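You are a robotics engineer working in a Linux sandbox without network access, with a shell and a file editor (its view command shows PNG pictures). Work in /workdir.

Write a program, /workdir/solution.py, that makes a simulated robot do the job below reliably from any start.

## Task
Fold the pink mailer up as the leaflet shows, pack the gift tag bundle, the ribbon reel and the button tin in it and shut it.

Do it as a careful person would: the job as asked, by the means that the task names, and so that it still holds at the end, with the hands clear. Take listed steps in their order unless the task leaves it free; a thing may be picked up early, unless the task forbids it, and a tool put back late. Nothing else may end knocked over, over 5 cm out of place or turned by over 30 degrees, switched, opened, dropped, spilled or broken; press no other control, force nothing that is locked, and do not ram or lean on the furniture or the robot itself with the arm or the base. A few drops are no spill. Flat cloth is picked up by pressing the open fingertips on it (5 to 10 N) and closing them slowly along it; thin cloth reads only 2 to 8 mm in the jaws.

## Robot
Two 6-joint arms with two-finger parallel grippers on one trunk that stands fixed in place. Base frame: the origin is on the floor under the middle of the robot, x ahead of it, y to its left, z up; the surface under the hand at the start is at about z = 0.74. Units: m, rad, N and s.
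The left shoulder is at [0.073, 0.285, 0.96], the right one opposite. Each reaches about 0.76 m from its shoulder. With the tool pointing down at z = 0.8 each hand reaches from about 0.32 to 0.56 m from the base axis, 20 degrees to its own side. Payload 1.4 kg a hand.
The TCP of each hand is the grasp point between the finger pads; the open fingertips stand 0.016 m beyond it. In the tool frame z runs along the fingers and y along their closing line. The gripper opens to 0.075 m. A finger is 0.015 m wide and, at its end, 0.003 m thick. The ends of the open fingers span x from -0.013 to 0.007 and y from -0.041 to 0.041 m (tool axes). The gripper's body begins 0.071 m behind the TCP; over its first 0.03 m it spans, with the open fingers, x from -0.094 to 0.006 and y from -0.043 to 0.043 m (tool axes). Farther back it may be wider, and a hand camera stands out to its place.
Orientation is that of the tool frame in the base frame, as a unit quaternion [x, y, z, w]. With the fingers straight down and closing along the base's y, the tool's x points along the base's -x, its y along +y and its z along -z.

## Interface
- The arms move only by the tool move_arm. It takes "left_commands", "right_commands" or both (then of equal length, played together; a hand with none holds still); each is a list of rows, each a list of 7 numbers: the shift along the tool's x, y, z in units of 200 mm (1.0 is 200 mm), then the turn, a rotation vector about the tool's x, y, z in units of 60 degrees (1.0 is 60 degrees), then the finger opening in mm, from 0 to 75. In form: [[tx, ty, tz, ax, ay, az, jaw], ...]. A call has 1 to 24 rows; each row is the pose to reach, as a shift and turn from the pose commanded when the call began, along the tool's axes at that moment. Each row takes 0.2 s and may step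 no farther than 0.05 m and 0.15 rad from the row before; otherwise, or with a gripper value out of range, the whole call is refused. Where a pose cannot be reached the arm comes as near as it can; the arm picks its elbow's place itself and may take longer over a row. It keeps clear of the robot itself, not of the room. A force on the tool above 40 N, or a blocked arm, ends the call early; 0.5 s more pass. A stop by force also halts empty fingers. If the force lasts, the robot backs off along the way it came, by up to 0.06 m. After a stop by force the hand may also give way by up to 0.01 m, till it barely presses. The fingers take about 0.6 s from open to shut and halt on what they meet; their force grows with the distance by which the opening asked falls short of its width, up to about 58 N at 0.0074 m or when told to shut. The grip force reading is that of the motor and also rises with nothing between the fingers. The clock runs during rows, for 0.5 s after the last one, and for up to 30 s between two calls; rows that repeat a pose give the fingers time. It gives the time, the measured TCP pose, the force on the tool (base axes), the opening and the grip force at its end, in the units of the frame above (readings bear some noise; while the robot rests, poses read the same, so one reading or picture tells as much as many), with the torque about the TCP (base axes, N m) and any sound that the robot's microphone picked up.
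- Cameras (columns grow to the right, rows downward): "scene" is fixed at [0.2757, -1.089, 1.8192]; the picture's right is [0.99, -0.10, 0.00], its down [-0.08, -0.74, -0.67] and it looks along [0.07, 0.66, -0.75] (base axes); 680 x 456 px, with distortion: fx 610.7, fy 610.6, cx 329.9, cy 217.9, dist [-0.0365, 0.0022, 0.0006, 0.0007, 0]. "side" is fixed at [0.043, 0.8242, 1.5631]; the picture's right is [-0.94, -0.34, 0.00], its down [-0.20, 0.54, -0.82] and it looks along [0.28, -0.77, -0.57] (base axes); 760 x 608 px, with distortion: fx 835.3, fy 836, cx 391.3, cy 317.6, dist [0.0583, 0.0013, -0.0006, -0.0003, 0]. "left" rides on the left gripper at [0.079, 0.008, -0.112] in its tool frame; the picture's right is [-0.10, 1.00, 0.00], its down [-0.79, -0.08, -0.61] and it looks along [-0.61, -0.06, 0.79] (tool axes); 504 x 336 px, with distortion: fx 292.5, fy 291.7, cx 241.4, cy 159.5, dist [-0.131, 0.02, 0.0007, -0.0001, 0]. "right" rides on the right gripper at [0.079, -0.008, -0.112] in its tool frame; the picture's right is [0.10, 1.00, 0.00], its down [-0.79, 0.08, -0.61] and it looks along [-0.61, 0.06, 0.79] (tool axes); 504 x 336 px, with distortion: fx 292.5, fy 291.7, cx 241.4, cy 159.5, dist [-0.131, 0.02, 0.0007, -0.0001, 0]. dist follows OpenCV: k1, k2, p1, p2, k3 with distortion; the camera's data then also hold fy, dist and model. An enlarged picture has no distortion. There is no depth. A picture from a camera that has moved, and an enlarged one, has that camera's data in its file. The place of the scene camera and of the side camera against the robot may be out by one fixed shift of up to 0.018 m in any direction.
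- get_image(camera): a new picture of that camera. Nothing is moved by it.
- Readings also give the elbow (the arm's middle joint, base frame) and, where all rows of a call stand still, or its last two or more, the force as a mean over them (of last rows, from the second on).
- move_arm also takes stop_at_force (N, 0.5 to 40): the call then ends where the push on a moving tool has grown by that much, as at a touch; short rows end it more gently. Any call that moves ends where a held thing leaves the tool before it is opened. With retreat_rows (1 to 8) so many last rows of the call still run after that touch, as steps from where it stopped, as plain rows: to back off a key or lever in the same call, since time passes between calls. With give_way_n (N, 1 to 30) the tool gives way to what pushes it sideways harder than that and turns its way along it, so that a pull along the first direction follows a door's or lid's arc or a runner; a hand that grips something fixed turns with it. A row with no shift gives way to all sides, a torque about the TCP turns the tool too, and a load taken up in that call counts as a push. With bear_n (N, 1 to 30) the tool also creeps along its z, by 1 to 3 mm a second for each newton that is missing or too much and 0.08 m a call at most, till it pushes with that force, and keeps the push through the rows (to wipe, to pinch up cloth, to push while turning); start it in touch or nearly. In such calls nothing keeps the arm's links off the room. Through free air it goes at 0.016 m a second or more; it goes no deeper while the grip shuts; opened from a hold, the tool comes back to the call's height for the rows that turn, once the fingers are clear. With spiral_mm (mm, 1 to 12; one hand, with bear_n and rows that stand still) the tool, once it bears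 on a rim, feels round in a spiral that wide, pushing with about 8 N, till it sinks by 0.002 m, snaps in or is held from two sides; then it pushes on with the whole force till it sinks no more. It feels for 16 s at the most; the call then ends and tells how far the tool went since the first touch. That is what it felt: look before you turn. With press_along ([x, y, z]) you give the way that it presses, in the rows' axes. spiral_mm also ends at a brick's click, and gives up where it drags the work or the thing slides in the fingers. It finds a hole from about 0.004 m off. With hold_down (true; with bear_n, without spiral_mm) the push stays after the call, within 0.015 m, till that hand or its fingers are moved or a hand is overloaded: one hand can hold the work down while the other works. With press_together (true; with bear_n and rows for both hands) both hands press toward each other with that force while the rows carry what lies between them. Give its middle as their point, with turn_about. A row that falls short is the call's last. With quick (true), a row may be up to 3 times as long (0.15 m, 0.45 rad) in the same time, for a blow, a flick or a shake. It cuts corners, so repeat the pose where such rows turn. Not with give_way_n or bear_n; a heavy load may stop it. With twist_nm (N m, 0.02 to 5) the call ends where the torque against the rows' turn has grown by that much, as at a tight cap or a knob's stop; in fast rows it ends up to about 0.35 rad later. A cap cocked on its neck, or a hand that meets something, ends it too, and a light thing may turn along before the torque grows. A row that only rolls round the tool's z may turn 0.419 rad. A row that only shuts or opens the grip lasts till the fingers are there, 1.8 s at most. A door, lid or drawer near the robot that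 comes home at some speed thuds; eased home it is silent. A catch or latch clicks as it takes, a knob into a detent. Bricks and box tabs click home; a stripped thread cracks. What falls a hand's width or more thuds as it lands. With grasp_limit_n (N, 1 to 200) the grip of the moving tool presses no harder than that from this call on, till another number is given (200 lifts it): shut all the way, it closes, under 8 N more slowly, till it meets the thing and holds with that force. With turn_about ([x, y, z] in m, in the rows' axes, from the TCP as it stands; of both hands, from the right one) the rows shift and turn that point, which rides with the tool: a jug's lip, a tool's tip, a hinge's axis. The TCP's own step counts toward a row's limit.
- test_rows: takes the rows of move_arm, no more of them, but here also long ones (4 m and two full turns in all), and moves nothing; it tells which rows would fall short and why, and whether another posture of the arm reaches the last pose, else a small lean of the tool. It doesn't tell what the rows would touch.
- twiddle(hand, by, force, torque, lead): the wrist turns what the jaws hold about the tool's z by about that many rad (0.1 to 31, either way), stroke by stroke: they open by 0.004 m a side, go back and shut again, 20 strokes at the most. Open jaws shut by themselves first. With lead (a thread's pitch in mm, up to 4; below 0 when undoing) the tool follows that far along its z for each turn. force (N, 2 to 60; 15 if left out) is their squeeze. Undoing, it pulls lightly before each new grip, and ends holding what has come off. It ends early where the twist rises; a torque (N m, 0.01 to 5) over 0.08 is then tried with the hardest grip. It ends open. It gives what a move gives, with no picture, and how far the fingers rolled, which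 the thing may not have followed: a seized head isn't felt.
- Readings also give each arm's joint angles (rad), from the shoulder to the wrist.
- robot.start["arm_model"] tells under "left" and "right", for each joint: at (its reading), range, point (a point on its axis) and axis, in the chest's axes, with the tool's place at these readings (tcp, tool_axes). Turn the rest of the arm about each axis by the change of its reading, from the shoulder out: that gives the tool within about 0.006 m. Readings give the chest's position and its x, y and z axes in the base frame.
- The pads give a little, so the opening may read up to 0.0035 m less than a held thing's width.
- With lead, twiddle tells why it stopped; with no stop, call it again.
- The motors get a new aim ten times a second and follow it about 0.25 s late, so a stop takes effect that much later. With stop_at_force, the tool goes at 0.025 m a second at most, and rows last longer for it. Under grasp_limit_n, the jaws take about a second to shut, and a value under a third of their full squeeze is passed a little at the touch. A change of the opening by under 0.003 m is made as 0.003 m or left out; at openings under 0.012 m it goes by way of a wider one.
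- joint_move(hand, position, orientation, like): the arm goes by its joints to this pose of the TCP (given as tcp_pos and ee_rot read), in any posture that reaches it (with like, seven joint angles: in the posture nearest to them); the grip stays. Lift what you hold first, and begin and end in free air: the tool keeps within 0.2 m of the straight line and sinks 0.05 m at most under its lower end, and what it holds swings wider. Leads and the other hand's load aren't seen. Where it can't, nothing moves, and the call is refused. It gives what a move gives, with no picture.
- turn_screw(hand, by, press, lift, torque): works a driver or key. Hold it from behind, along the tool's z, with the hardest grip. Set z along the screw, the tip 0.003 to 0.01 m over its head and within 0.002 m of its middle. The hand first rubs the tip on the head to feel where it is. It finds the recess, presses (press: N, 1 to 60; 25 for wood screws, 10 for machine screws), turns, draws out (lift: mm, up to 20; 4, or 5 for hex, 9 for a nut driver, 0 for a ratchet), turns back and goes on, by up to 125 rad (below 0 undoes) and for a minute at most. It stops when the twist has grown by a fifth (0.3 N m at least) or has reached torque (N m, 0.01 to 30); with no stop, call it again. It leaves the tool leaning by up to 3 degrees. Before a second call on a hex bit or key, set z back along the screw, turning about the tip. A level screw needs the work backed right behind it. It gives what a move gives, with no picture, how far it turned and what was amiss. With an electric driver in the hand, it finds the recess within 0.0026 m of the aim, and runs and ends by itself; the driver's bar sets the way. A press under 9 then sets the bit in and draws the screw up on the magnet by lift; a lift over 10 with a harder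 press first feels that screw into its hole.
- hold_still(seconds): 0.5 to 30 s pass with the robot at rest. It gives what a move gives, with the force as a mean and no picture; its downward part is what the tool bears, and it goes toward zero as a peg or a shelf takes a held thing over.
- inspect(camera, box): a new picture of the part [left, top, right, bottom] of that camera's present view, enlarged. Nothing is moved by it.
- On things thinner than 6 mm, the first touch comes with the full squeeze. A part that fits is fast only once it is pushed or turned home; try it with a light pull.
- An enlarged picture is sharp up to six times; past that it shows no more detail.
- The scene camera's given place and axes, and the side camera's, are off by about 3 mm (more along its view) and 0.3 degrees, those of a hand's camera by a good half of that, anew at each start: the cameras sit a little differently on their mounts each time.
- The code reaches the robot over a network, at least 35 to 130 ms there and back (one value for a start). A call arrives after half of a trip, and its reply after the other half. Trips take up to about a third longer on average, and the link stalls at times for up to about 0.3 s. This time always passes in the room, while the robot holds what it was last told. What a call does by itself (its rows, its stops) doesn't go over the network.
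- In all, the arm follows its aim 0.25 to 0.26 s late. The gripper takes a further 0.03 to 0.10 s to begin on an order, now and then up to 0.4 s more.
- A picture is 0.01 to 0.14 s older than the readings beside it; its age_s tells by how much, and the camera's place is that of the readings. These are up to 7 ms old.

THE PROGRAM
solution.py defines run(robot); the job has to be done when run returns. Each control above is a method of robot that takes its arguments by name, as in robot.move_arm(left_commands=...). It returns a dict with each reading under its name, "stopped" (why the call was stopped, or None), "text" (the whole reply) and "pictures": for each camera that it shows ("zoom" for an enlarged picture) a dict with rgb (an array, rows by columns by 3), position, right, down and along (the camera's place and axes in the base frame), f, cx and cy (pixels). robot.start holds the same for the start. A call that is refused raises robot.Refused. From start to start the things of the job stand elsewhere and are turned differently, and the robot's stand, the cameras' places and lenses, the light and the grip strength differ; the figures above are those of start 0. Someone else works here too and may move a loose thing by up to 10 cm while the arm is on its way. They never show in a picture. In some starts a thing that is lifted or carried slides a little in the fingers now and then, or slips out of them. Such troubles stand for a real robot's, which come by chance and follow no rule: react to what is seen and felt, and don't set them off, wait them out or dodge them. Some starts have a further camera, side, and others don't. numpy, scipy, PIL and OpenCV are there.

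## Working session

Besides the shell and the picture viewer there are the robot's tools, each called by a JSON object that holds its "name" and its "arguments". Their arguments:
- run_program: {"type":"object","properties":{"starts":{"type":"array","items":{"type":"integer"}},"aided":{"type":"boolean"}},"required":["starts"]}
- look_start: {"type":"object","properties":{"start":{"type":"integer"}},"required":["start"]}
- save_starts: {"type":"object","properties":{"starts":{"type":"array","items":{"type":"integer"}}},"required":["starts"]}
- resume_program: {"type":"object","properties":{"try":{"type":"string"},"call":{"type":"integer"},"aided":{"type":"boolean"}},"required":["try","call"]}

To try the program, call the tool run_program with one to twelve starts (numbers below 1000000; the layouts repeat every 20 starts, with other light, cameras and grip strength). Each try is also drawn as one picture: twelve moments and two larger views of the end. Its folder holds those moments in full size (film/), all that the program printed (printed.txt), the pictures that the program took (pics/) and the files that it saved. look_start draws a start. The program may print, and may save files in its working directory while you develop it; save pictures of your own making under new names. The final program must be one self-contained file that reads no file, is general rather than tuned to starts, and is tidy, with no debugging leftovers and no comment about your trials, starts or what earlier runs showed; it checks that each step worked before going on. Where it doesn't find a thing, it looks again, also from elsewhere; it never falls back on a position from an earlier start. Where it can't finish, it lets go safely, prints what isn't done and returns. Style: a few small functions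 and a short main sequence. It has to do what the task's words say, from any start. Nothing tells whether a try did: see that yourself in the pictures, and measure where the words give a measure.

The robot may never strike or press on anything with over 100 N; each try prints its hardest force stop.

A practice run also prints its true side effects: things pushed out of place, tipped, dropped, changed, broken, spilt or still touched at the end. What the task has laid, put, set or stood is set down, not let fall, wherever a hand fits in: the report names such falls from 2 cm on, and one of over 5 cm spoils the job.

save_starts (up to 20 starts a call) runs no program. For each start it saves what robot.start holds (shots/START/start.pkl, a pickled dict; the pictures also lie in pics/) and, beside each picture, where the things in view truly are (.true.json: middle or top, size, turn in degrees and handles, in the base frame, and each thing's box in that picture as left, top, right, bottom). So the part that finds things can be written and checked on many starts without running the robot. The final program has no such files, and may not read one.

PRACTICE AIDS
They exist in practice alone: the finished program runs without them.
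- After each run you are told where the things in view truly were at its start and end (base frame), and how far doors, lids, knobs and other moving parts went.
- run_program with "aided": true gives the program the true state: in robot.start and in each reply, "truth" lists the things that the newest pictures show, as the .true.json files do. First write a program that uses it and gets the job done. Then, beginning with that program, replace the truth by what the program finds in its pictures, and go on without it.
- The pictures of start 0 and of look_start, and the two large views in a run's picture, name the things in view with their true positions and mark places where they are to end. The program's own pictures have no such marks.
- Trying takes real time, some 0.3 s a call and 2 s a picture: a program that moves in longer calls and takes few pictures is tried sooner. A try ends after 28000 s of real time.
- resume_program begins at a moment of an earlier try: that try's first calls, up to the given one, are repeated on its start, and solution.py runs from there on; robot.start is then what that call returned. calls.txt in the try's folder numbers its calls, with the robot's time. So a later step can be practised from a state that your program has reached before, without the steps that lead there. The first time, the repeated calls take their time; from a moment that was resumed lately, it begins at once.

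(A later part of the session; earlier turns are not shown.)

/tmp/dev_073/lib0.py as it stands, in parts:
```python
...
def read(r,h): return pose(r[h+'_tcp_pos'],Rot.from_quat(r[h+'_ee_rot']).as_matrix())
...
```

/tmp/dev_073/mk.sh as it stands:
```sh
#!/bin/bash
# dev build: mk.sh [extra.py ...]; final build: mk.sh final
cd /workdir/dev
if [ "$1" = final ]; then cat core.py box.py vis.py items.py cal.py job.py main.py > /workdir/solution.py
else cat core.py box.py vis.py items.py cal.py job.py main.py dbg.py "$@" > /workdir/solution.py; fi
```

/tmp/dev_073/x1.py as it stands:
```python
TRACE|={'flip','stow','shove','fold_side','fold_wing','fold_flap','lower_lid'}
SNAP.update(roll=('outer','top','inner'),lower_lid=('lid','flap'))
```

```bash
cd /workdir/dev; sed -n 331,640p job.py
```

```text
        self.angles.update({'front': 90, 'back': 87, 'back earL': -10, 'back earR': -20})
        self.stand_by(arm)
        self.look(back=10, front=8, **{'back earL': 10, 'back earR': 10})

    def fold_walls(self):
        def past(hinge, angle):
            return lambda: self.angles[hinge] > angle
        self.until(past('front', 9), self.flip_front, 'the front wall does not come off the table', {'front': 20}, 6)
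        self.until(past('back', 15), self.raise_base, 'the back crease does not give', {'back': 38, 'base': 38})
        self.until(past('front', 65), self.fold_front, 'the front wall does not stay up', {'front': 88, 'back': 30, 'base': 0})
        self.until(past('back', 65), self.fold_back, 'the back wall does not stay up', {'back': 87, 'back earL': -10})


class Tray(Walls):
    """The ears and the double side walls."""

    # The inner fingertip's v and z, the tool's lean inward and ahead, the opening, and the push inward and down.
    LIFT = np.array([(186, 30, 45, 14, 0, 0.5, -1), (170, 56, 43, 16, 10, 0.8, -0.8)])
    OVER = np.array([(140, 72, 40, 20, 35, 1.2, -0.4), (116, 76, 38, 22, 44, 1.6, -0.2), (98, 77, 36, 25, 50, 2.2, 0), (86, 77, 35, 28, 55, 3.5, 0.8),
                     (76, 72, 34, 30, 55, 3.2, 2.8), (68, 62, 33, 30, 55, 1.5, 3.5), (58, 47, 28, 30, 52, 0, 2.8), (55, 30, 12, 30, 46, 0, 2.5)])
    AGAIN = np.array([(150, 62, 40, 20, 35, 0, 0), (115, 74, 37, 24, 42, 0, 0), (85, 74, 35, 28, 44, 1, 0), (61, 72, 33, 30, 42, 2, 0.5),
                      (58, 49, 28, 30, 44, 1.5, 2.5), (55, 30, 12, 30, 43, 1, 2.5)])
    TUCK = np.array([(55, 13, -3, 30, 41, 0, 2), (64, 10, -3, 30, 32, 0, 0), (75, 10, 1, 30, 20, 0, -0.5), (84.7, 11, 4, 30, 10, 0, -0.5)])

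    def fold_ear(self, arm, wall, top=162):
        def behind(angle, out=0, up=0):
            p, way = self.spot(arm, ear, (62 if wall == 'back' else -62, 123 + out, -4), **{ear: angle})
            return self.at(arm, p + up * Z, -62, np.interp(angle, (0, 90, 155), (np.interp(self.foot, (0.56, 0.62), (-2, -14)), 18, 35) if wall == 'back' else (30, 12, -10)), 31), way
        rig, ear = self.rig, wall + ' ear' + arm.tag
        rest = self.angles[ear]
        self.follow()
        rig.move({arm: self.at(arm, (-25, 190, 95), -62, 12, 31)}, jaw={arm: 0}, free=True)
        rig.move({arm: [behind(rest - 18, *more)[0] for more in ((45, 45), (20, 15), (0, 0))]}, step=0.02)
        angles = (*np.arange(rest, top, 9), top)
        path, ways = zip(*[behind(a) for a in angles])
        self.stroke(arm, path, [w * np.interp(a - rest, (0, 20, 150), (0, 0.3, 0.7)) for a, w in zip(angles, ways)], step=0.006)
        self.follow()
        arm.goal = behind(top)[0]
        rig.settle([arm], 0.002)
        rig.robot.hold_still(seconds=3)
        self.stroke(arm, [behind(a)[0] for a in (135, 115, 95, 78)] + [behind(60, 25, 25)[0]], step=0.012)
        self.angles[ear] = 88

    def fold_ears(self):
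        def fold():
            self.hold(other)
            for wall in ('front', 'back'):
                if self.angles[wall + ' ear' + arm.tag] < 65:
                    self.fold_ear(arm, wall)
            self.rig.move({arm: self.at(arm, (-20, 195, 110), -40, 10, 31)}, free=True)
            self.stand_by(arm)
            self.look(back=12, **dict.fromkeys(ears, 25))
        for arm, other in (self.rig.arms, self.rig.arms[::-1]):
            ears = ['front ear' + arm.tag, 'back ear' + arm.tag]
            self.until(lambda: min(self.angles[e] for e in ears) >= 65, fold, 'an ear does not stay in', dict.fromkeys(ears, 88))

    def right_back(self, arm):
        """Pushes the back wall upright by the lid's wing."""
        def behind(back, out=0):
            return self.at(arm, self.spot(arm, 'lid', (135, 100 + out, -5), back=back)[0], 0, np.interp(back, (50, 100), (0, 8)), 58)
        rest = self.angles['back']
        self.rig.move({arm: [behind(95, 85), behind(rest - 10, 55), behind(rest - 10)]}, jaw={arm: 0}, step=0.02)
        self.rig.move({arm: [behind(a) for a in np.linspace(rest, 97, 4)]}, step=0.01, wait=5)
        self.rig.move({arm: [behind(72), behind(72, 60), behind(100, 85)]}, step=0.02)
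        self.angles['back'] = 86
        self.stand_by(arm)
        self.look(back=10)

    def roll(self, arm, keys):
        path = [self.at(arm, (np.interp(z, (13, 40), (-7, -14)), v, z), 0, ahead, inward, -width / 2) for v, z, inward, ahead, width, _, _ in keys]
        self.stroke(arm, path, [self.B[:3, :3] @ [0, -arm.sign * k[5], -k[6]] for k in keys], step=0.007, jaw={arm: [k[4] for k in keys]})

    def lock_tab(self, arm):
        """Squeezes a rolled wall's two halves together and rubs the inner one down into its slot. False if the fingers meet no such wall."""
        rig = self.rig
        self.roll(arm, self.TUCK)
        rig.move({arm: arm.goal}, jaw={arm: 0}, wait=2)
        width = arm.width
        if 5 < width < 12:
            rig.move({arm: self.at(arm, (-7, 89.7, 9), 0, 30)}, wait=4, grasp_limit_n=6)
            rig.move({arm: arm.goal}, push={arm: -11 * Z}, wait=5)
            rig.move({arm: arm.goal})
        rig.move({arm: arm.goal}, jaw={arm: 24}, wait=1, grasp_limit_n=200)
        return width > 5

    def get_under(self, arm):
        """Slips a fingertip under a flat side wall while the other hand tips the mailer up."""
        def tip(v, z, u=-28):
            return self.at(arm, (u, v, z), 0, 12, 45)
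        rig, other, level = self.rig, self.holder, self.holder.goal
        tipped = [self.B @ about(0.2 * other.sign * Y, rot(X, -a * other.sign)) @ inv(self.B) @ level for a in (1.7, 3.4, 5)]
        rig.move({other: tipped, arm: [tip(240, 70), tip(232, 25)]}, jaw={arm: 0}, step=0.02)
        rig.move({arm: [tip(222, 8), tip(190, 8)]}, step=0.008)
        rig.move({other: tipped[1::-1] + [level], arm: tip(187, 14, -15)}, push={other: -3 * Z}, step=0.008)

    def fold_side(self, arm):
        """Rolls a side wall up and over the ears and presses its tab home."""
        rig, clicks, hinges = self.rig, self.rig.clicks, [name + arm.tag for name in ('outer', 'top', 'inner')]
        if self.angles['back'] < 87 and 'outerR' in self.free:
            self.right_back(arm)
        if self.angles[hinges[0]] < 25:
            self.get_under(arm)
            self.roll(arm, [*self.LIFT, *self.OVER])
        else:
            rig.move({arm: self.at(arm, (-14, 185, 105), 0, 20, 40)}, jaw={arm: 35}, free=True)
            self.roll(arm, self.AGAIN)
        for _ in range(3):
            if rig.clicks > clicks or not self.lock_tab(arm):
                break
        rig.move({arm: [lifted(arm.goal, z) for z in (0.05, 0.085)]}, step=0.02)
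        self.angles.update(dict.fromkeys(hinges, 90 if rig.clicks > clicks else 55), back=90)
        self.angles.update({name + arm.tag: 90 for name in ('front ear', 'back ear')})
        if rig.clicks > clicks:
            self.seat_tab(arm)
        self.stand_by(arm)
        self.look(back=4, **dict(zip(hinges, (15, 10, 10))))

    def seat_tab(self, arm):
        def over(z):
            return self.at(arm, (0, 85.5, z), 80, 14, 22)
        rig = self.rig
        self.follow()
        rig.move({arm: [over(95), over(72)]}, jaw={arm: 0}, free=True)
        rig.settle([arm])
        rig.move({arm: over(59)}, step=0.005)
        rig.move({arm: over(57)}, push={arm: -12 * Z}, wait=3)
        rig.move({arm: [over(z) for z in (57, 70, 110)]}, step=0.02)

    def fold_sides(self):
        def fold():
            self.hold(other)
            self.fold_side(arm)
        for arm, other in (self.rig.arms[::-1], self.rig.arms):
            clicks, parts = self.rig.clicks, [name + arm.tag for name in ('outer', 'top', 'inner', 'front ear', 'back ear')]
            self.until(lambda: self.rig.clicks > clicks and self.angles[parts[0]] > 75, fold,
                       'the %s side wall does not lock' % arm.side, dict.fromkeys(parts[:3], 75))
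            self.angles.update(dict.fromkeys(parts, 90))
            self.free = [name for name in self.free if name not in parts]


class Lid(Tray):
    """The wings, the tuck flap and the lid."""

    def start_wing(self, arm, top=104):
        def pose_at(angle):
            return self.grip(arm, wing, (160, 106), -130, 1, **{wing: angle})

        def grip():
            T = pose_at(self.angles[wing])
            return T, T, -T[:3, 2], 26
        wing = 'wing' + arm.tag
        self.pinch(arm, grip, {wing: 20, 'lid': 6})
        self.rig.move({arm: [pose_at(a) for a in np.linspace(self.angles[wing], top, 9)[1:]]}, wait=4)
        self.rig.move({arm: [pose_at(a) for a in (80, 0.55 * top)]})
        self.release(arm, -arm.goal[:3, 2])
        self.angles[wing] = 0.55 * top

    def fold_wing(self, arm, top=170):
        def behind(angle, out=0):
            p, way = self.spot(arm, wing, (153, 114 + out, -3.5), **{wing: angle, 'lid': self.angles['lid'] + np.interp(angle, (100, 150), (0, -5))})
            return self.at(arm, p, 70, np.interp(angle, (0, 90, 160), (-6, 20, 35)), 50), way
        rig, wing = self.rig, 'wing' + arm.tag
        if self.angles[wing] < 40:
            self.start_wing(arm)
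        rest = self.angles[wing]
        self.follow()
        rig.move({arm: [behind(a, out)[0] for a, out in ((rest - 15, 55), (rest - 25, 25), (rest - 22, 0))]}, jaw={arm: 0}, step=0.02)
        angles = (*np.arange(rest, top, 9), top)
        path, ways = zip(*[behind(a) for a in angles])
        self.stroke(arm, path, [w * np.interp(a, (rest, 110, top), (0.5, 3, 4.5)) for a, w in zip(angles, ways)], step=0.006)
        rig.robot.hold_still(seconds=2)
        self.stroke(arm, [behind(a)[0] for a in (135, 115, 95, 78)] + [behind(50, 35)[0]], step=0.012)
        self.angles[wing] = 96
        self.stand_by(arm)
        self.look(lid=4, **{wing: 10})

    def fold_wings(self):
        def fold():
            self.hold(other, 0.02)
            self.fold_wing(arm)
        for arm, other in (self.rig.arms, self.rig.arms[::-1]):
            wing = 'wing' + arm.tag
            self.until(lambda: self.angles[wing] > 87, fold, 'a wing does not stay in', {wing: 96})

    def start_flap(self, arm):
        def pose_at(lid, flap):
            return self.grip(arm, 'flap', (226, 40), -142, 1, lid=lid, flap=flap)

        def grip():
            T = pose_at(self.angles['lid'], self.angles['flap'])
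            return T, T, unit(Z - T[:3, 2]), 26
        self.hold(self.other(arm), 0.02)
        self.rig.move({arm: self.at(arm, (10, 160, 200), 70, 10, 45)}, free=True)
        self.pinch(arm, grip, {'lid': 8, 'flap': 20})
        self.stroke(arm, [pose_at(-18 * s, 96 * s) for s in np.linspace(0, 1, 9)[1:]], [self.B[:3, 0] * f for f in np.linspace(1, 3, 8)], wait=10)
        self.stroke(arm, [pose_at(-9, 75), pose_at(0, 55)])
        self.release(arm, -arm.goal[:3, 2])
        self.angles.update(lid=0, flap=50)

    def astride(self, arm, lid, flap, lean=0, r=36, lift=1, behind=0):
        """The pose and opening with one finger behind the lid and the other's tip on the flap's outside."""
        F = frames({**self.angles, 'lid': lid, 'flap': flap})
        R = F['lid'][:3, :3] @ rot(Y, lean)
        tip = app(F['flap'], np.array([204 + r, 25 * arm.sign, -lift]) / 1000)
        width = (app(inv(F['lid']), tip)[2] + behind / 1000) / R[:, 2].dot(F['lid'][:3, 2])
        return self.B @ pose(tip - R[:, 2] * width / 2, R @ rot(Y, 90) @ turned(arm, 90, 0, 30)), 1000 * width

    def fold_flap(self, arm):
        """Rolls the tuck flap in and keeps it so between the fingers."""
        self.follow()
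        rest, lid = self.angles['flap'] + 4, self.angles['lid'] - 2
        T, width = self.astride(arm, lid, rest, 0, 39, 12, 6)
        self.rig.move({arm: [T @ pose([0, 0, -0.045]), T]}, jaw={arm: width + 4}, step=0.02)
        angles = np.linspace(rest, 132, 9)
        path, widths = zip(*[self.astride(arm, lid + np.interp(a, (rest, rest + 10, 90), (0, 5, 6)), a, 0, np.interp(a, (90, 120), (39, 36)),
                                          np.interp(a, (60, 110), (4, 1)), np.interp(a, (90, 120), (6, 1))) for a in angles])
        self.stroke(arm, path, [-Z * np.interp(a, (rest, 95, 132), (1, 4, 3)) for a in angles], step=0.006, jaw={arm: widths})
        self.stroke(arm, [self.round_lid(arm, lid + 6)], [-2 * Z], step=0.005, jaw={arm: 31})
        self.stroke(arm, [arm.goal])
        self.angles.update(lid=lid + 6, flap=143)

    def round_lid(self, arm, lid, off=0):
        """The pose that has the lid and its rolled flap deep between the fingers."""
        place = np.array([161, 25 * arm.sign, 15.5 + off]) / 1000
        return self.B @ frames({**self.angles, 'lid': lid})['lid'] @ pose(place, rot(Y, 90) @ turned(arm, 90, 0, 30))

    def start_lid(self, arm):
        """Swings the lid well down between the fingers, so that its crease gives, and lets it come back."""
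        rig = self.rig
        self.hold(self.other(arm), 0.02)
        self.fold_flap(arm)
        self.let_go()
        path = [self.round_lid(arm, a) for a in np.linspace(self.angles['lid'], 64, 8)[1:]]
        rig.move({arm: path}, push={arm: [self.wrench(T, -Z, (-51, 25 * arm.sign, 0)) for T in path]}, step=0.01, wait=12)
        rig.move({arm: [self.round_lid(arm, a) for a in (54, 44, 34)]}, step=0.01)
        rig.move({arm: self.round_lid(arm, 34, 13)}, jaw={arm: [66]}, step=0.003, wait=1)
        rig.move({arm: arm.goal @ pose([0, 0, -0.065])}, step=0.015)
        self.stand_by(arm)
        self.angles.update(lid=30, flap=82)
        self.look(lid=12, flap=12)

    def lower_lid(self, arm):
        """Takes the corner of lid and flap between the fingertips, squeezes the flap in on the way down, lets it go behind the front wall and presses the lid home."""
        def descend(*keys):
            path, widths = zip(*[self.astride(arm, lid, flap, lid - ahead, 35, 0) for lid, flap, ahead, _ in keys])
            rig.move({arm: [T @ pose([0, 0, -0.003]) for T in path]}, jaw={arm: widths}, push={arm: [-k[3] * Z for k in keys]}, step=0.004)

        def on_lid(lid, ahead, width):
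            tip = self.spot(arm, 'lid', (174, 25, -1), lid=lid)[0]
            return self.at(arm, tip - rot(-Y, ahead) @ X * width / 2, 90, ahead, 30)
        rig, lid, flap = self.rig, self.angles['lid'], self.angles['flap']
        T, width = self.astride(arm, lid, flap, lid + 3, 35, 0, 3)
        rig.move({arm: [lifted(T, 0.045), lifted(T, 0.018)]}, jaw={arm: width}, free=True)
        rig.settle([arm], 0.002, 2)
        descend((lid, flap, -3, 0), (lid + 3, 92, -3, 1.8))
        descend((lid + 5, 105, -1, 2.8), (lid + 6, 118, 4, 2.8), (lid + 7, 130, 10, 2))
        descend((max(lid + 8, 50), 130, 22, 1.8), (max(lid + 9, 56), 130, 27, 2))
        descend((max(lid + 10, 62), 130, 31, 2.2), (max(lid + 11, 68), 130, 35, 2.5))
        keys = np.array([(70, 22, 31, 2.8), (72, 10, 32, 3), (76, -2, 36, 3.5)])
        rig.move({arm: [on_lid(*k[:3]) for k in keys]}, jaw={arm: keys[:, 2]}, push={arm: [-k[3] * Z for k in keys]}, step=0.004)
        keys = np.array([(84, -2, 42, 4.5), (92, -2, 42, 5)])
        rig.move({arm: [on_lid(*k[:3]) for k in keys]}, jaw={arm: keys[:, 2]}, push={arm: [-k[3] * Z for k in keys]}, step=0.004)
        rig.move({arm: arm.goal}, push={arm: -14 * Z}, wait=4)
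        rig.move({arm: [lifted(arm.goal, z) for z in (0, 0.015, 0.1)]}, step=0.015)

    def press_lid(self, arm):
        def over(z):
            return self.at(arm, (-32, 0, z), 90, 8, 20)
        self.rig.move({arm: [over(150), over(110)]}, jaw={arm: 0}, free=True)
        self.rig.move({arm: over(56)}, push={arm: -4 * Z}, step=0.008)
        self.rig.move({arm: over(56)}, push={arm: -16 * Z}, wait=5)
        self.rig.move({arm: [over(z) for z in (56, 70, 130)]}, step=0.02)

    def see_lid(self):
        """Measures the lid's angle by its outline, from low on both sides."""
        arms = self.rig.arms
        self.stand_by(*arms)
        self.angles.update(lid=75, flap=84)
        self.seen.update(lid=10, flap=84)
        self.look(lid=25, flap=10)
        self.rig.move({a: self.at(a, (-5, 190, 70), 90, 0, 45) for a in arms}, jaw={a: 75 for a in arms}, free=True)
        self.angles['lid'] = self.seen['lid'] = lid_angle([self.eyes.hand(a) for a in arms], self.B, self.angles)
        self.stand_by(*arms)
        if self.angles['lid'] < 62:
            self.look(lid=4, flap=10)

    def shut(self):
        def close():
            try:
                if self.angles['lid'] < 18:
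                    self.start_lid(arm)
                elif self.angles['lid'] < 62:
                    self.lower_lid(arm)
                else:
                    self.press_lid(arm)
            except Halted:
                self.recover()
            self.see_lid()
        arm = self.right
        self.until(lambda: self.angles['flap'] > 40, lambda: self.start_flap(arm), 'the tuck flap does not bend', {'flap': 50})
        self.until(lambda: self.angles['lid'] > 18, lambda: self.start_lid(arm), 'the lid does not bend', {'lid': 30, 'flap': 82})
        self.until(lambda: self.angles['lid'] > 85, close, 'the lid does not stay shut', tries=5)
```

```bash
cd /workdir/dev; cat main.py; cat x1.py x5.py x6.py
```

```text
class Job(Lid):
    """Making room, packing, and the order of the steps."""

    # The tool's lean at the end of the arm's reach, and by how much the jaws may then have to turn a thing.
    STRETCHED = (45, 40)

    def find(self, *names):
        """Finds these things, if need be from several places, and notes any other loose one that shows."""
        self.step_aside(*self.rig.arms)
        missing, cams = list(self.loose), []
        for least, *view in ((0.78, 0.5, 80), (0.78, 0.18), (0.75, 0.45), (0.72, 0.25, 80), (0.68, 0.56, 60), (0.64, 0.3)):
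            cams += self.eyes.around()
            found = {name: find_thing(cams, name, (self.foot / 2 + 0.08, 0, TABLE), (self.foot / 2 - 0.08, 0.7), least) for name in missing}
            self.loose.update({name: T for name, T in found.items() if T is not None})
            missing = [name for name in names if name in missing and found[name] is None]
            if not missing:
                return
            self.hover(*view)
        raise Failed('the %s is not in sight' % missing[0])

    def sight(self, arm, name, T, G, jaw):
        """Brings the hand to short of the pose G; gives the place of the thing at T as that hand sees it, or None if it has gone."""
        for _ in range(3):
            short = lifted(G @ pose([0, 0, -0.04]), 0.025)
            self.rig.move({arm: [lifted(short, 0.06), short]}, jaw={arm: jaw}, free=True)
            seen = find_thing([self.eyes.hand(arm)], name, T[:3, 3], (0.03, 0.03))
            if seen is None or gap(seen, T)[0] < 0.02:
                return seen
            G, T = pose((seen - T)[:3, 3]) @ G, seen
        return None

    def shove(self, arm, name, T, target):
        """Slides a thing over the table under the shut fingertips."""
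        def over(p, z):
            return easy(arm, np.r_[p[:2], TABLE + TALL + z], -85 * arm.sign)
        rig = self.rig
        T = self.sight(arm, name, T, over(T[:3, 3], 0.01), 60)
        if T is not None:
            way = unit(np.r_[target - T[:2, 3], 0])
            p = T[:3, 3] - 0.004 * way
            rig.move({arm: over(p, 0.02)}, jaw={arm: 0}, wait=2)
            rig.settle([arm], 0.003, 2)
            rig.move({arm: over(p, 0)}, step=0.008)
            rig.move({arm: over(p, 0)}, push={arm: -6 * Z})
            rig.move({arm: [over(s, 0) for s in np.linspace(p[:2], target, 6)[1:]]}, push={arm: 2 * way - 6 * Z}, step=0.02)
            rig.move({arm: [lifted(arm.tip(), z) for z in (0, 0.015, 0.1)]}, step=0.02)

    def loosen(self, arm, opening):
        """Takes the load off a hand, then opens it."""
        self.rig.move({arm: arm.tip()})
        self.rig.jaws(arm, opening, grasp_limit_n=200)

    def set_down(self, arm, way, G):
        """Carries what the hand holds along a way and sets it down on the table at the pose G."""
        if self.rig.move({arm: [*way, lifted(G, 0.015)]}, step=0.02, carry=True):
            self.rig.move({arm: G}, step=0.006)
        self.loosen(arm, 70)
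        self.rig.move({arm: [lifted(arm.goal, z) for z in (0.03, 0.1)]})

    def put_aside(self, arm, name, y=0.33):
        """Brings a thing to a free spot within easy reach, so far to the arm's side; a far thing goes between the fingers."""
        T = self.loose[name]
        others = [P[:2, 3] for n, P in self.loose.items() if n != name]
        far = np.linalg.norm((T[:3, 3] - arm.points[0])[:2]) > 0.56 and self.grasp(arm, name, T, *self.STRETCHED) is not None

        def room(spot):
            way = np.linspace(T[:2, 3], spot, 8)[2:]
            return min([0.085] + [np.linalg.norm(way - p, axis=1).min() for p in others]) - 0.05 * np.linalg.norm(spot - T[:2, 3])
        first, last = (0.42, 0.48) if far else (0.37, 0.48) if name == TAGS else (0.3, 0.52)
        target = max((np.array([x, y * arm.sign]) for x in np.linspace(max(self.foot - 0.355, first), last, 9)), key=room)
        if not far:
            self.shove(arm, name, T, target)
        elif self.pick(arm, name, *self.STRETCHED):
            self.set_down(arm, [lifted(arm.goal, 0.015)], pose([*target, TABLE + 0.004], rot(-Y, self.STRETCHED[0]) @ DOWN))

    def make_room(self):
        """Slides the things that lie where the folding goes on to the sides."""
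        def clear():
            self.find(*THINGS)
            inside[:] = [name for name, T in self.loose.items()
                         if abs(T[1, 3]) < np.interp(T[0, 3] - self.station, (-0.16, -0.12, 0.16, 0.2), (0.26, 0.3, 0.3, 0.25))]
            return not inside

        def move_outermost():
            name = max(inside, key=lambda name: abs(self.loose[name][1, 3]))
            self.put_aside(self.left if self.loose[name][1, 3] > 0 else self.right, name)
        inside = []
        self.until(clear, move_outermost, 'there is no room to fold', tries=7)

    def align_cameras(self):
        """Sets the fixed cameras right by the blank, moving the arms on while they hide it."""
        hidden = list(self.eyes.fixed)
        for y in (0.16, 0.55, 0.3):
            if hidden:
                self.hover(y)
                hidden = self.eyes.align(self.B, hidden)

    def lay_out(self):
        """Finds the blank, learns how arms and cameras truly stand, and lays the blank before the robot."""
        self.step_aside(*self.rig.arms)
        self.B = self.eyes.survey(find_mailer(self.eyes.around(), {}), [((-40, 110, 130), -20, 10, 0), ((0, 110, 80), -70, 20, 0), ((-30, 110, 90), 0, 0, 40)])
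        self.align_cameras()
        self.foot = find_leaflet(self.eyes.around())
        self.station = np.interp(self.foot, (0.55, 0.62, 0.72, 0.8), (0.4, 0.42, 0.42, 0.46))
        self.askew = 48 * (self.foot < 0.635)
        self.loose = dict.fromkeys(THINGS)
        self.make_room()
        self.lay(-3)
        self.B = self.eyes.survey(self.B, [((-30, 110, 80), 0, 0, 40), ((-40, 120, 70), 35, 0, 0), ((40, 110, 50), 0, 35, 0),
                                           ((-60, 100, 70), -90, 5, 15), ((-20, 150, 100), 0, 10, 0), ((0, 100, 40), -40, 40, 0)])
        self.align_cameras()
        self.stand_by(*self.rig.arms)

    def grasp(self, arm, name, T, lean, slack=0):
        """The best tool pose to take a thing by, or None if there is none."""
        options = []
        turns = [(heading(T) + end + d, abs(d)) for end in (0, 180) for d in np.arange(-slack, slack + 1, 10)]
        for yaw, skew in turns if name == TAGS else [(-arm.sign * yaw, 0) for yaw in range(-45, 136, 15)]:
            G = pose(T[:3, 3], rot(Z, yaw)) @ pose([0, 0, 0.004], rot(-Y, lean) @ DOWN)
            q, (off, askew) = arm.solve(lifted(G, 0.04), arm.rest)
            ease = np.r_[q - arm.range[:, 0], arm.range[:, 1] - q, q[2] - 0.45, 0.5].min()
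            fingers = app(G, [[0, y, 0] for y in (-0.04, 0.04)])
            room = min([np.linalg.norm(fingers - P[:3, 3], axis=1).min() for n, P in self.loose.items() if n != name] + [0.05])
            body = app(G, [[0.09, 0, -0.14], [-0.098, 0, -0.073], [-0.044, 0, -0.19], [0, 0.05, -0.03], [0, -0.05, -0.03]])
            clear = self.angles['front'] < 45 or (np.abs(app(inv(self.B), body)[:, :2]) > [0.09, 0.15]).any(1).all()
            if off < 0.001 and askew < 0.03 and ease > 0.17 and room > 0.036 and clear and body[:, 0].min() > 0.19:
                options.append((ease + 20 * room - 0.001 * abs(heading(G @ pose(R=DOWN))) - 0.008 * skew, G))
        return max(options, key=lambda o: o[0])[1] if options else None

    def pick(self, arm, name, *how):
        """Takes a thing off the table. True if the hand holds it."""
        rig, T, width = self.rig, self.loose[name], THINGS[name][0]
        T = self.sight(arm, name, T, self.grasp(arm, name, T, *how), 72)
        G = None if T is None else self.grasp(arm, name, T, *how)
        if G is not None:
            rig.move({arm: lifted(G, 0.03)})
            rig.settle([arm], 0.002, 2)
            rig.move({arm: G}, step=0.008)
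            rig.jaws(arm, width + 12)
            rig.jaws(arm, 0, 4, grasp_limit_n=18)
            if abs(arm.width - width + 1.5) < 4:
                return True
            rig.jaws(arm, 72, grasp_limit_n=200)
        rig.move({arm: [lifted(arm.goal, z) for z in (0.02, 0.08)]})
        return False

    def put_in(self, arm, name, side, yaw, lean):
        """Carries a thing round the open lid and sets it down in the tray's middle, or a finger's width from the side wall that it has touched."""
        def place(u, v, z, mirror=side * arm.sign):
            return self.at(arm, (u, v * mirror, z), yaw, lean * (yaw == 0), lean * (yaw != 0))

        def carry(path, step, settle=2):
            held = rig.move({arm: path}, step=step, carry=True) and arm.width > width - 8
            rig.settle([arm], 0.002, settle * held)
            return held

        def back(spared=0):
            passed = np.argmin([gap(T, arm.goal)[0] for T in (home, *way)])
            return [lifted(arm.goal, 0.018), *way[:max(0, passed - spared)][::-1]]
        rig, width, home = self.rig, THINGS[name][0], arm.goal
        way = [place(-30 if name == TAGS else u, v, 80, 1) for u, v in ((70, 205), (10, 178), (-15, 135))] + [place(-10, 40, 80), place(-7, 40, 45)]
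        try:
            if carry([lifted(home, 0.015), lifted(home, 0.04), *way[:4]], 0.025) and carry([way[4], place(-5, 45, 29), place(-4, 68, 27)], 0.006):
                v = 1000 * abs(app(inv(self.B), arm.tip()[:3, 3])[1]) - (16 if side == arm.sign else 21)
                carry([place(-3, v + 6, 14), place(-2, v, 9), place(-2, v, 6.5)], 0.005, 0)
                self.B = self.B @ pose(0.008 * side * Y)
        except Halted:
            self.set_down(arm, [*back(1), lifted(home, 0.04)], home)
            raise
        self.loosen(arm, width + 6)
        rig.move({arm: back()}, step=0.015)

    def in_tray(self):
        """Looks into the tray from above. True if one more thing lies in it than before."""
        arm, before = self.left if heading(self.B) > 0 else self.right, self.filled
        over = [self.at(arm, (-26, v, 115), 90, 12, 6) for v in (190, 60)]
        self.rig.move({arm: over}, jaw={arm: 75}, free=True)
        self.filled = covered(self.eyes.hand(arm), self.B)
        self.rig.move({arm: over[0]}, free=True)
        return 400 < self.filled - before < 3600

    def park(self, turn, aside=0):
        """Leaves the mailer standing turned so, and far enough ahead that nothing is carried past the table's edge."""
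        x = np.clip(self.foot - 0.235, self.station, 0.485)
        if max(np.divide(gap(self.B, pose([x, aside, TABLE], rot(Z, turn))), (0.025, 0.2))) > 1:
            self.hold(self.left if (turn or heading(self.B)) > 0 else self.right, x - self.station, turn, aside)
            self.let_go()
            self.look()

    def stow(self, name, side):
        """Packs a thing, or first brings it to where it can be taken. The mailer is turned so that the wrist stays clear of the open lid."""
        yaw, lean = (0, 33) if name == TAGS else (90, 23)
        self.taken = False
        self.find(name)
        T = self.loose[name]
        arm = self.left if T[1, 3] > self.B[1, 3] else self.right
        near = T[1, 3] * arm.sign < 0.23
        self.park(*(0, -0.13 * arm.sign) if near else (40 * (-arm.sign if name == TAGS else arm.sign), 0))
        if near or self.grasp(arm, name, T, lean) is None:
            self.put_aside(arm, name, 0.26 if abs(T[1, 3]) > 0.3 else 0.33)
        elif self.pick(arm, name, lean):
            self.taken = True
            self.put_in(arm, name, side, yaw, lean)
            self.stand_by(*self.rig.arms, off=240)
            self.look()

    def pack(self):
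        self.park(-40)
        self.filled = 0
        for name, side in zip(THINGS, (0, 1, -1)):
            self.taken = False
            self.until(lambda: self.taken and self.in_tray(), lambda: self.stow(name, side), 'the %s does not get into the mailer' % name, tries=8)
            del self.loose[name]
        self.stand_by(*self.rig.arms)

    def steps(self):
        return [('lay the blank out', self.lay_out), ('fold the front and back walls', self.fold_walls), ('fold the ears', self.fold_ears),
                ('fold the side walls', self.fold_sides), ('pack the things', self.pack), ('fold the wings', self.fold_wings), ('shut the lid', self.shut)]

    def withdraw(self):
        """Opens both hands and lifts them clear."""
        for arm in self.rig.arms:
            try:
                self.back_off(arm)
            except (Failed, self.rig.robot.Refused):
                pass


def run(robot):
    job = Job(robot)
    steps = job.steps()
    try:
        while steps:
            steps[0][1]()
            del steps[0]
    except (Failed, robot.Refused) as trouble:
        job.withdraw()
        print('Stopped: %s. Not done: %s.' % (trouble, ', '.join(name for name, _ in steps)))
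TRACE|={'put_in','fold_side','lower_lid','press_lid','raise_base','fetch','start_lid'}
_pre(Walls,'raise_base');_pre(Walls,'fold_front');_pre(Lid,'start_lid');_pre(Job,'stow')
hook(Lid,'see_lid',lambda r,self:snap(self,'see_lid %d'%self.angles['lid'],('lid','flap','wingL','wingR')))
_shut=Lid.shut
def shut(self):
    try: _shut(self)
    finally:
        self.rig.robot.hold_still(seconds=5);snap(self,'end',('lid','flap','wingL','wingR','base'))
Lid.shut=shut
_ei=Eyes.__init__
def ei(self,rig):
    _ei(self,rig)
    if int(1e4*abs(rig.robot.start['right_tcp_pos'][0]))%2: del self.fixed['side'],self.shift['side'],self.doubt['side'];log('NO SIDE')
Eyes.__init__=ei
_play6=Rig.play;DROPS={}
def play6(self,commands,jaws={},carry=False,**o):
    fr=sys._getframe()
    while fr and fr.f_code.co_name!='put_in': fr=fr.f_back
    if fr and carry and len(list(commands.values())[0])>12:
        name=fr.f_locals['name'];(a,q),=commands.items()
        if not DROPS:
            rng=np.random.default_rng(int(1e4*abs(self.robot.start['left_tcp_pos'][0]))+int(1e4*abs(self.robot.start['right_tcp_pos'][1])))
            DROPS.update({n:rng.uniform(*r) for n,r in zip(THINGS,((-200,260),(40,200),(60,260)))})
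        v=[app(inv(JOB[0].B),a.tip(x)[:3,3])*1000 for x in q];cut=[i for i,p in enumerate(v) if p[1]*a.sign<DROPS[name] and p[2]>50]
        if cut and DROPS[name]>30 and v[0][2]<40:
            DROPS[name]=-999;i=cut[0]+1
            if _play6(self,{a:q[:i]},{a:jaws[a][:i]},True):
                _play6(self,{a:[q[i-1]]*2},{a:[75,75]},grasp_limit_n=200);_play6(self,{a:[q[i-1]]*2},{a:[24,24]})
            a.goal=a.tip();log('DROP',name,v[i-1].round());return False
    return _play6(self,commands,jaws,carry,**o)
Rig.play=play6
```

```bash
cd /workdir/dev; ./mk.sh x1.py x5.py x6.py; python3 -c "import ast;ast.parse(open('/workdir/solution.py').read())"; cat dbg.py | head -150
```

```text
# ---------------- dev harness ----------------
import pickle, os, sys, glob, json, time, traceback
np.set_printoptions(suppress=True, linewidth=170, precision=2)
TRUTH={};CLOCK=[0,0]
def log(*a):
    with open('log.txt','a') as f: print('%4d'%CLOCK[1],*a,file=f)
def bp(B): return '(%.1f %.1f %.1f)'%(B[0,3]*1e3,B[1,3]*1e3,heading(B))
def truth_box():
    m=TRUTH.get('pink mailer')
    return pose([*m['centre'][:2],0.74],rot(Z,m['yaw']+90))@pose([-.0513*(1-np.cos(np.radians(m['tilt']))),0,0]) if m else None
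def short(n): return ''.join(w[0].upper() if w in('left','right') else w[:2] for w in n.split()[2:] if w not in('wall',))
KEY={'fr':'front','ba':'back','li':'lid','tufl':'flap'}
for t in'LR': KEY.update({t+'frea':'front ear'+t,t+'baea':'back ear'+t,t+'ou':'outer'+t,t+'to':'top'+t,t+'in':'inner'+t,t+'liwi':'wing'+t})
def true_angles():
    o={KEY.get(short(n),n):t['now'] for n,t in TRUTH.items() if 'now' in t and 'mailer' in n}
    if 'pink mailer' in TRUTH: o['base']=TRUTH['pink mailer']['tilt']
    return o
def abbr(h): return h.replace('front ear','fe').replace('back ear','be').replace('outer','o').replace('inner','i').replace('wing','w').replace('top','t')
def caller(n=2):
    names=[f.name for f in traceback.extract_stack()[:-n] if f.name not in('<lambda>','until','g','w','move','play','_traced','run','<module>','stroke','<listcomp>','<dictcomp>')]
    return '/'.join(names[-2:])
class Count:
    def __init__(s,robot): s.r=robot;s.start=robot.start;s.Refused=robot.Refused
    def __getattr__(s,k):
        f=getattr(s.r,k)
        def g(**kw):
            try: r=f(**kw)
            except s.Refused as e: log('REFUSED',k,e);raise
            CLOCK[1]+=1;CLOCK[0]=r.get('clock',CLOCK[0])
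            if k in('get_image','inspect'): TRUTH.update({t['name']:t for t in r.get('truth',[])})
            else:
                s.last=r
                if r.get('stopped'): log('STOP',caller(),r['stopped'][:200 if 'limit' in r['stopped'] else 60])
                for key,v in r.items():
                    if not re.match('stops so|left_|right_|clock|chest|text|truth|stopped|pictures|(left|right) joints',key): log('HEARD',caller(),key,str(v)[:80])
            return r
        return g
OWN=('Arm','Rig','Eyes','Job')
class _P(pickle.Pickler):
    def persistent_id(s,o):
        if isinstance(o,Count): return 'robot'
        if isinstance(o,type) and o.__name__ in OWN: return o.__name__
    def reducer_override(s,o):
        if type(o).__name__ in OWN: return object.__new__,(type(o),),o.__dict__
        return NotImplemented
def state(r): return [r.get('clock',0)/1000]+[x for s in SIDES for x in (*r[s+'_joint angles'],*r[s+'_tcp_pos'])]
STEP=[0]
def keep(job,label=''):
    c=job.rig.robot
    if not hasattr(c.__dict__.get('last'),'get'): return
    name='ck%d_%d'%(STEP[0],CLOCK[1])
    with open(name+'.pkl','wb') as f: _P(f).dump((job,STEP[0],CLOCK[1]))
    json.dump(state({**c.last,'clock':CLOCK[0]}),open(name+'.json','w'));log('CK',name,label,'t=%.0f'%CLOCK[0])
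def take(c):
    me=np.array(state(c.start))
    d,f=min((np.abs(np.array(json.load(open(f)))-me).sum(),f) for f in sorted(glob.glob('/workdir/runs/*/ck*.json'))[::-1])
    class U(pickle.Unpickler):
        def persistent_load(s,k): return c if k=='robot' else globals()[k]
    job,STEP[0],CLOCK[1]=U(open(f[:-4]+'pkl','rb')).load();log('RESUMED',f,'%.4f'%d);job.rig.clicks=0
    return job
def hook(cls,name,after):
    f=getattr(cls,name)
    def w(*a,**k):
        r=f(*a,**k);after(r,*a,**k);return r
    setattr(cls,name,w)
def slim(c): return {**{k:v for k,v in c.items() if k not in('red','hint','rgb')},'jpg':cv2.imencode('.jpg',c['rgb'],[cv2.IMWRITE_JPEG_QUALITY,97,cv2.IMWRITE_JPEG_SAMPLING_FACTOR,0x111111])[1]}
CAMS=[]
def _close(f):
    def w(self,*a):
        TRUTH.clear();CAMS[:]=f(self,*a);return list(CAMS)
    return w
Eyes.close=_close(Eyes.close)
def measured(r,self,B0,angles,before,loose):
    B,ang=r;Bt,at=truth_box(),true_angles();s='look %s %s'%(caller(),bp(B))
    d=inv(B0)@B
    if gap(B0,B)[0]>.004 or abs(heading(d))>1.5: s+=' moved'+bp(d)
    if Bt is not None:
        if not hasattr(self,'gauge'): self.gauge=B@inv(Bt)
        s+=' err'+bp(inv(self.gauge@Bt)@B)
    for h in ang:
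        if loose.get(h,0)>2.5 or abs(ang[h]-at.get(h,ang[h]))>6: s+=' %s=%.0f/%s'%(abbr(h),ang[h],'%.0f'%at[h] if h in at else '?')
    log(s)
    with open('look%04d.pkl'%CLOCK[1],'wb') as f: pickle.dump(dict(cams=[slim(c) for c in CAMS],prior=(B0,dict(angles),dict(before),loose),fit=r,Bt=Bt,at=at,gauge=getattr(self,'gauge',None),who=caller(),things={n:TRUTH.get(n) for n in THINGS}),f)
hook(Eyes,'measure',measured)
def aligned(r,self,B,names):
    Bt=truth_box()
    if Bt is not None: self.gauge=B@inv(Bt)
    log('align',r,bp(B),'true',Bt is not None and bp(Bt),{k:(app(T,self.fixed[k]['position'])-self.fixed[k]['position']).__mul__(1000).round().tolist() for k,T in self.shift.items()})
hook(Eyes,'align',aligned)
MIS=[]
hook(Eyes,'calibrate',lambda r,self:MIS.__setitem__(slice(None),r))
hook(Eyes,'survey',lambda r,self,*a:log('survey',len(self.places),np.round(MIS,1),[(np.degrees(a.offset).round(1).tolist(),(a.seat*1000).round().tolist()) for a in self.rig.arms]))
_find=find_thing
SCORE=[];_match=match_thing
def match_thing(*a):
    r=_match(*a);SCORE.extend([r[0][0]]*(a[4]<.002));return r
def find_thing(cams,name,*a,**k):
    SCORE.clear()
    T=_find(cams,name,*a,**k);t=TRUTH.get(name)
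    if len(cams)==1: pickle.dump(dict(cams=[slim(c) for c in cams],name=name,a=a,k=k,t=t),open('thing%04d.pkl'%CLOCK[1],'wb'))
    log('thing',caller(1).split('/')[0],name.split()[1],'%.2f'%max(SCORE),T is not None and bp(T),t and '(%.1f %.1f %.0f) z%.0f'%(t['centre'][0]*1e3,t['centre'][1]*1e3,t.get('yaw',0),t['centre'][2]*1e3-740))
    return T
def where(job,a,label=''):
    B=job.B;f=lambda v:'(%.0f %.0f %.0f)'%tuple(v);log(label,a.tag,f(app(inv(B),a.tip()[:3,3])*1000),'e'+f(B[:3,:3].T@(a.tip()-a.goal)[:3,3]*1000),'F'+f(B[:3,:3].T@a.force),'w%.1f'%a.width)
hook(Bench,'pinch',lambda r,self,arm,*a:where(self,arm,'pinched '+caller()))
def _pre(cls,name):
    f=getattr(cls,name)
    def w(self,*a,**k):
        keep(self,name);return f(self,*a,**k)
    setattr(cls,name,w)
for cls,name in((Walls,'fold_back'),(Tray,'fold_side'),(Lid,'fold_wing'),(Lid,'lower_lid')): _pre(cls,name)
UNTIL=[99];TRACE=set();JOB=[]
def _traced(r,self,commands,*a,**k):
    names={f.name:f.lineno for f in traceback.extract_stack()}
    for n in TRACE&set(names):
        for arm in commands:
            if arm is not JOB[0].holder and not {'stand_by','step_aside','lay'}&set(names): where(JOB[0],arm,'~%s:%d'%(n,names[n]))
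    for n in set(SNAP)&set(names) if not {'stand_by','settle'}&set(names) else []: snap(JOB[0],n,[h+a.tag*(h in('wing','outer','top','inner')) for a in list(commands)[:1] for h in SNAP[n]])
SNAP={}
hook(Rig,'play',_traced)
def run(robot):
    c=Count(robot);t0=time.time()
    job=take(c) if robot.start.get('clock',0)>1 else Job(c)
    steps=job.steps();end='done';JOB.append(job)
    try:
        while STEP[0]<min(len(steps),UNTIL[0]):
            keep(job,steps[STEP[0]][0]);steps[STEP[0]][1]();STEP[0]+=1
        keep(job,'end')
    except (Failed,robot.Refused) as e:
        end='FAILED %s @ %s'%(e,'/'.join(f.name for f in traceback.extract_tb(e.__traceback__)[1:] if f.name not in('<lambda>','until','w')))
    except Exception: end='CRASH '+traceback.format_exc()[-500:]
    TRUTH.clear()
    for k in job.eyes.fixed: c.get_image(camera=k)
    log(end,'t=%.0f real=%.0f'%(CLOCK[0],time.time()-t0),' '.join('%s=%.0f'%(abbr(h),v) for h,v in true_angles().items()))
    print(end[:200])
def snap(job,label,hinges=(),cam=None):
    TRUTH.clear()
    if isinstance(cam,Arm): job.eyes.hand(cam)
    else: job.eyes.zooms(job.B,job.angles)
    at,Bt=true_angles(),truth_box()
    log('snap',label,' '.join('%s=%.0f'%(abbr(h),at.get(h,np.nan)) for h in hinges),Bt is not None and bp(inv(job.B)@job.eyes.gauge@Bt))
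_cov=covered
def covered(cam,B):
    r=_cov(cam,B);log('covered',r,*['%s(%.0f %.0f %.0f)'%(n.split()[1],*app(inv(truth_box()),TRUTH[n]['centre'])*1000) for n in THINGS if n in TRUTH and truth_box() is not None]);pickle.dump(dict(cam=slim(cam),B=B),open('cover%04d.pkl'%CLOCK[1],'wb'));return r
```

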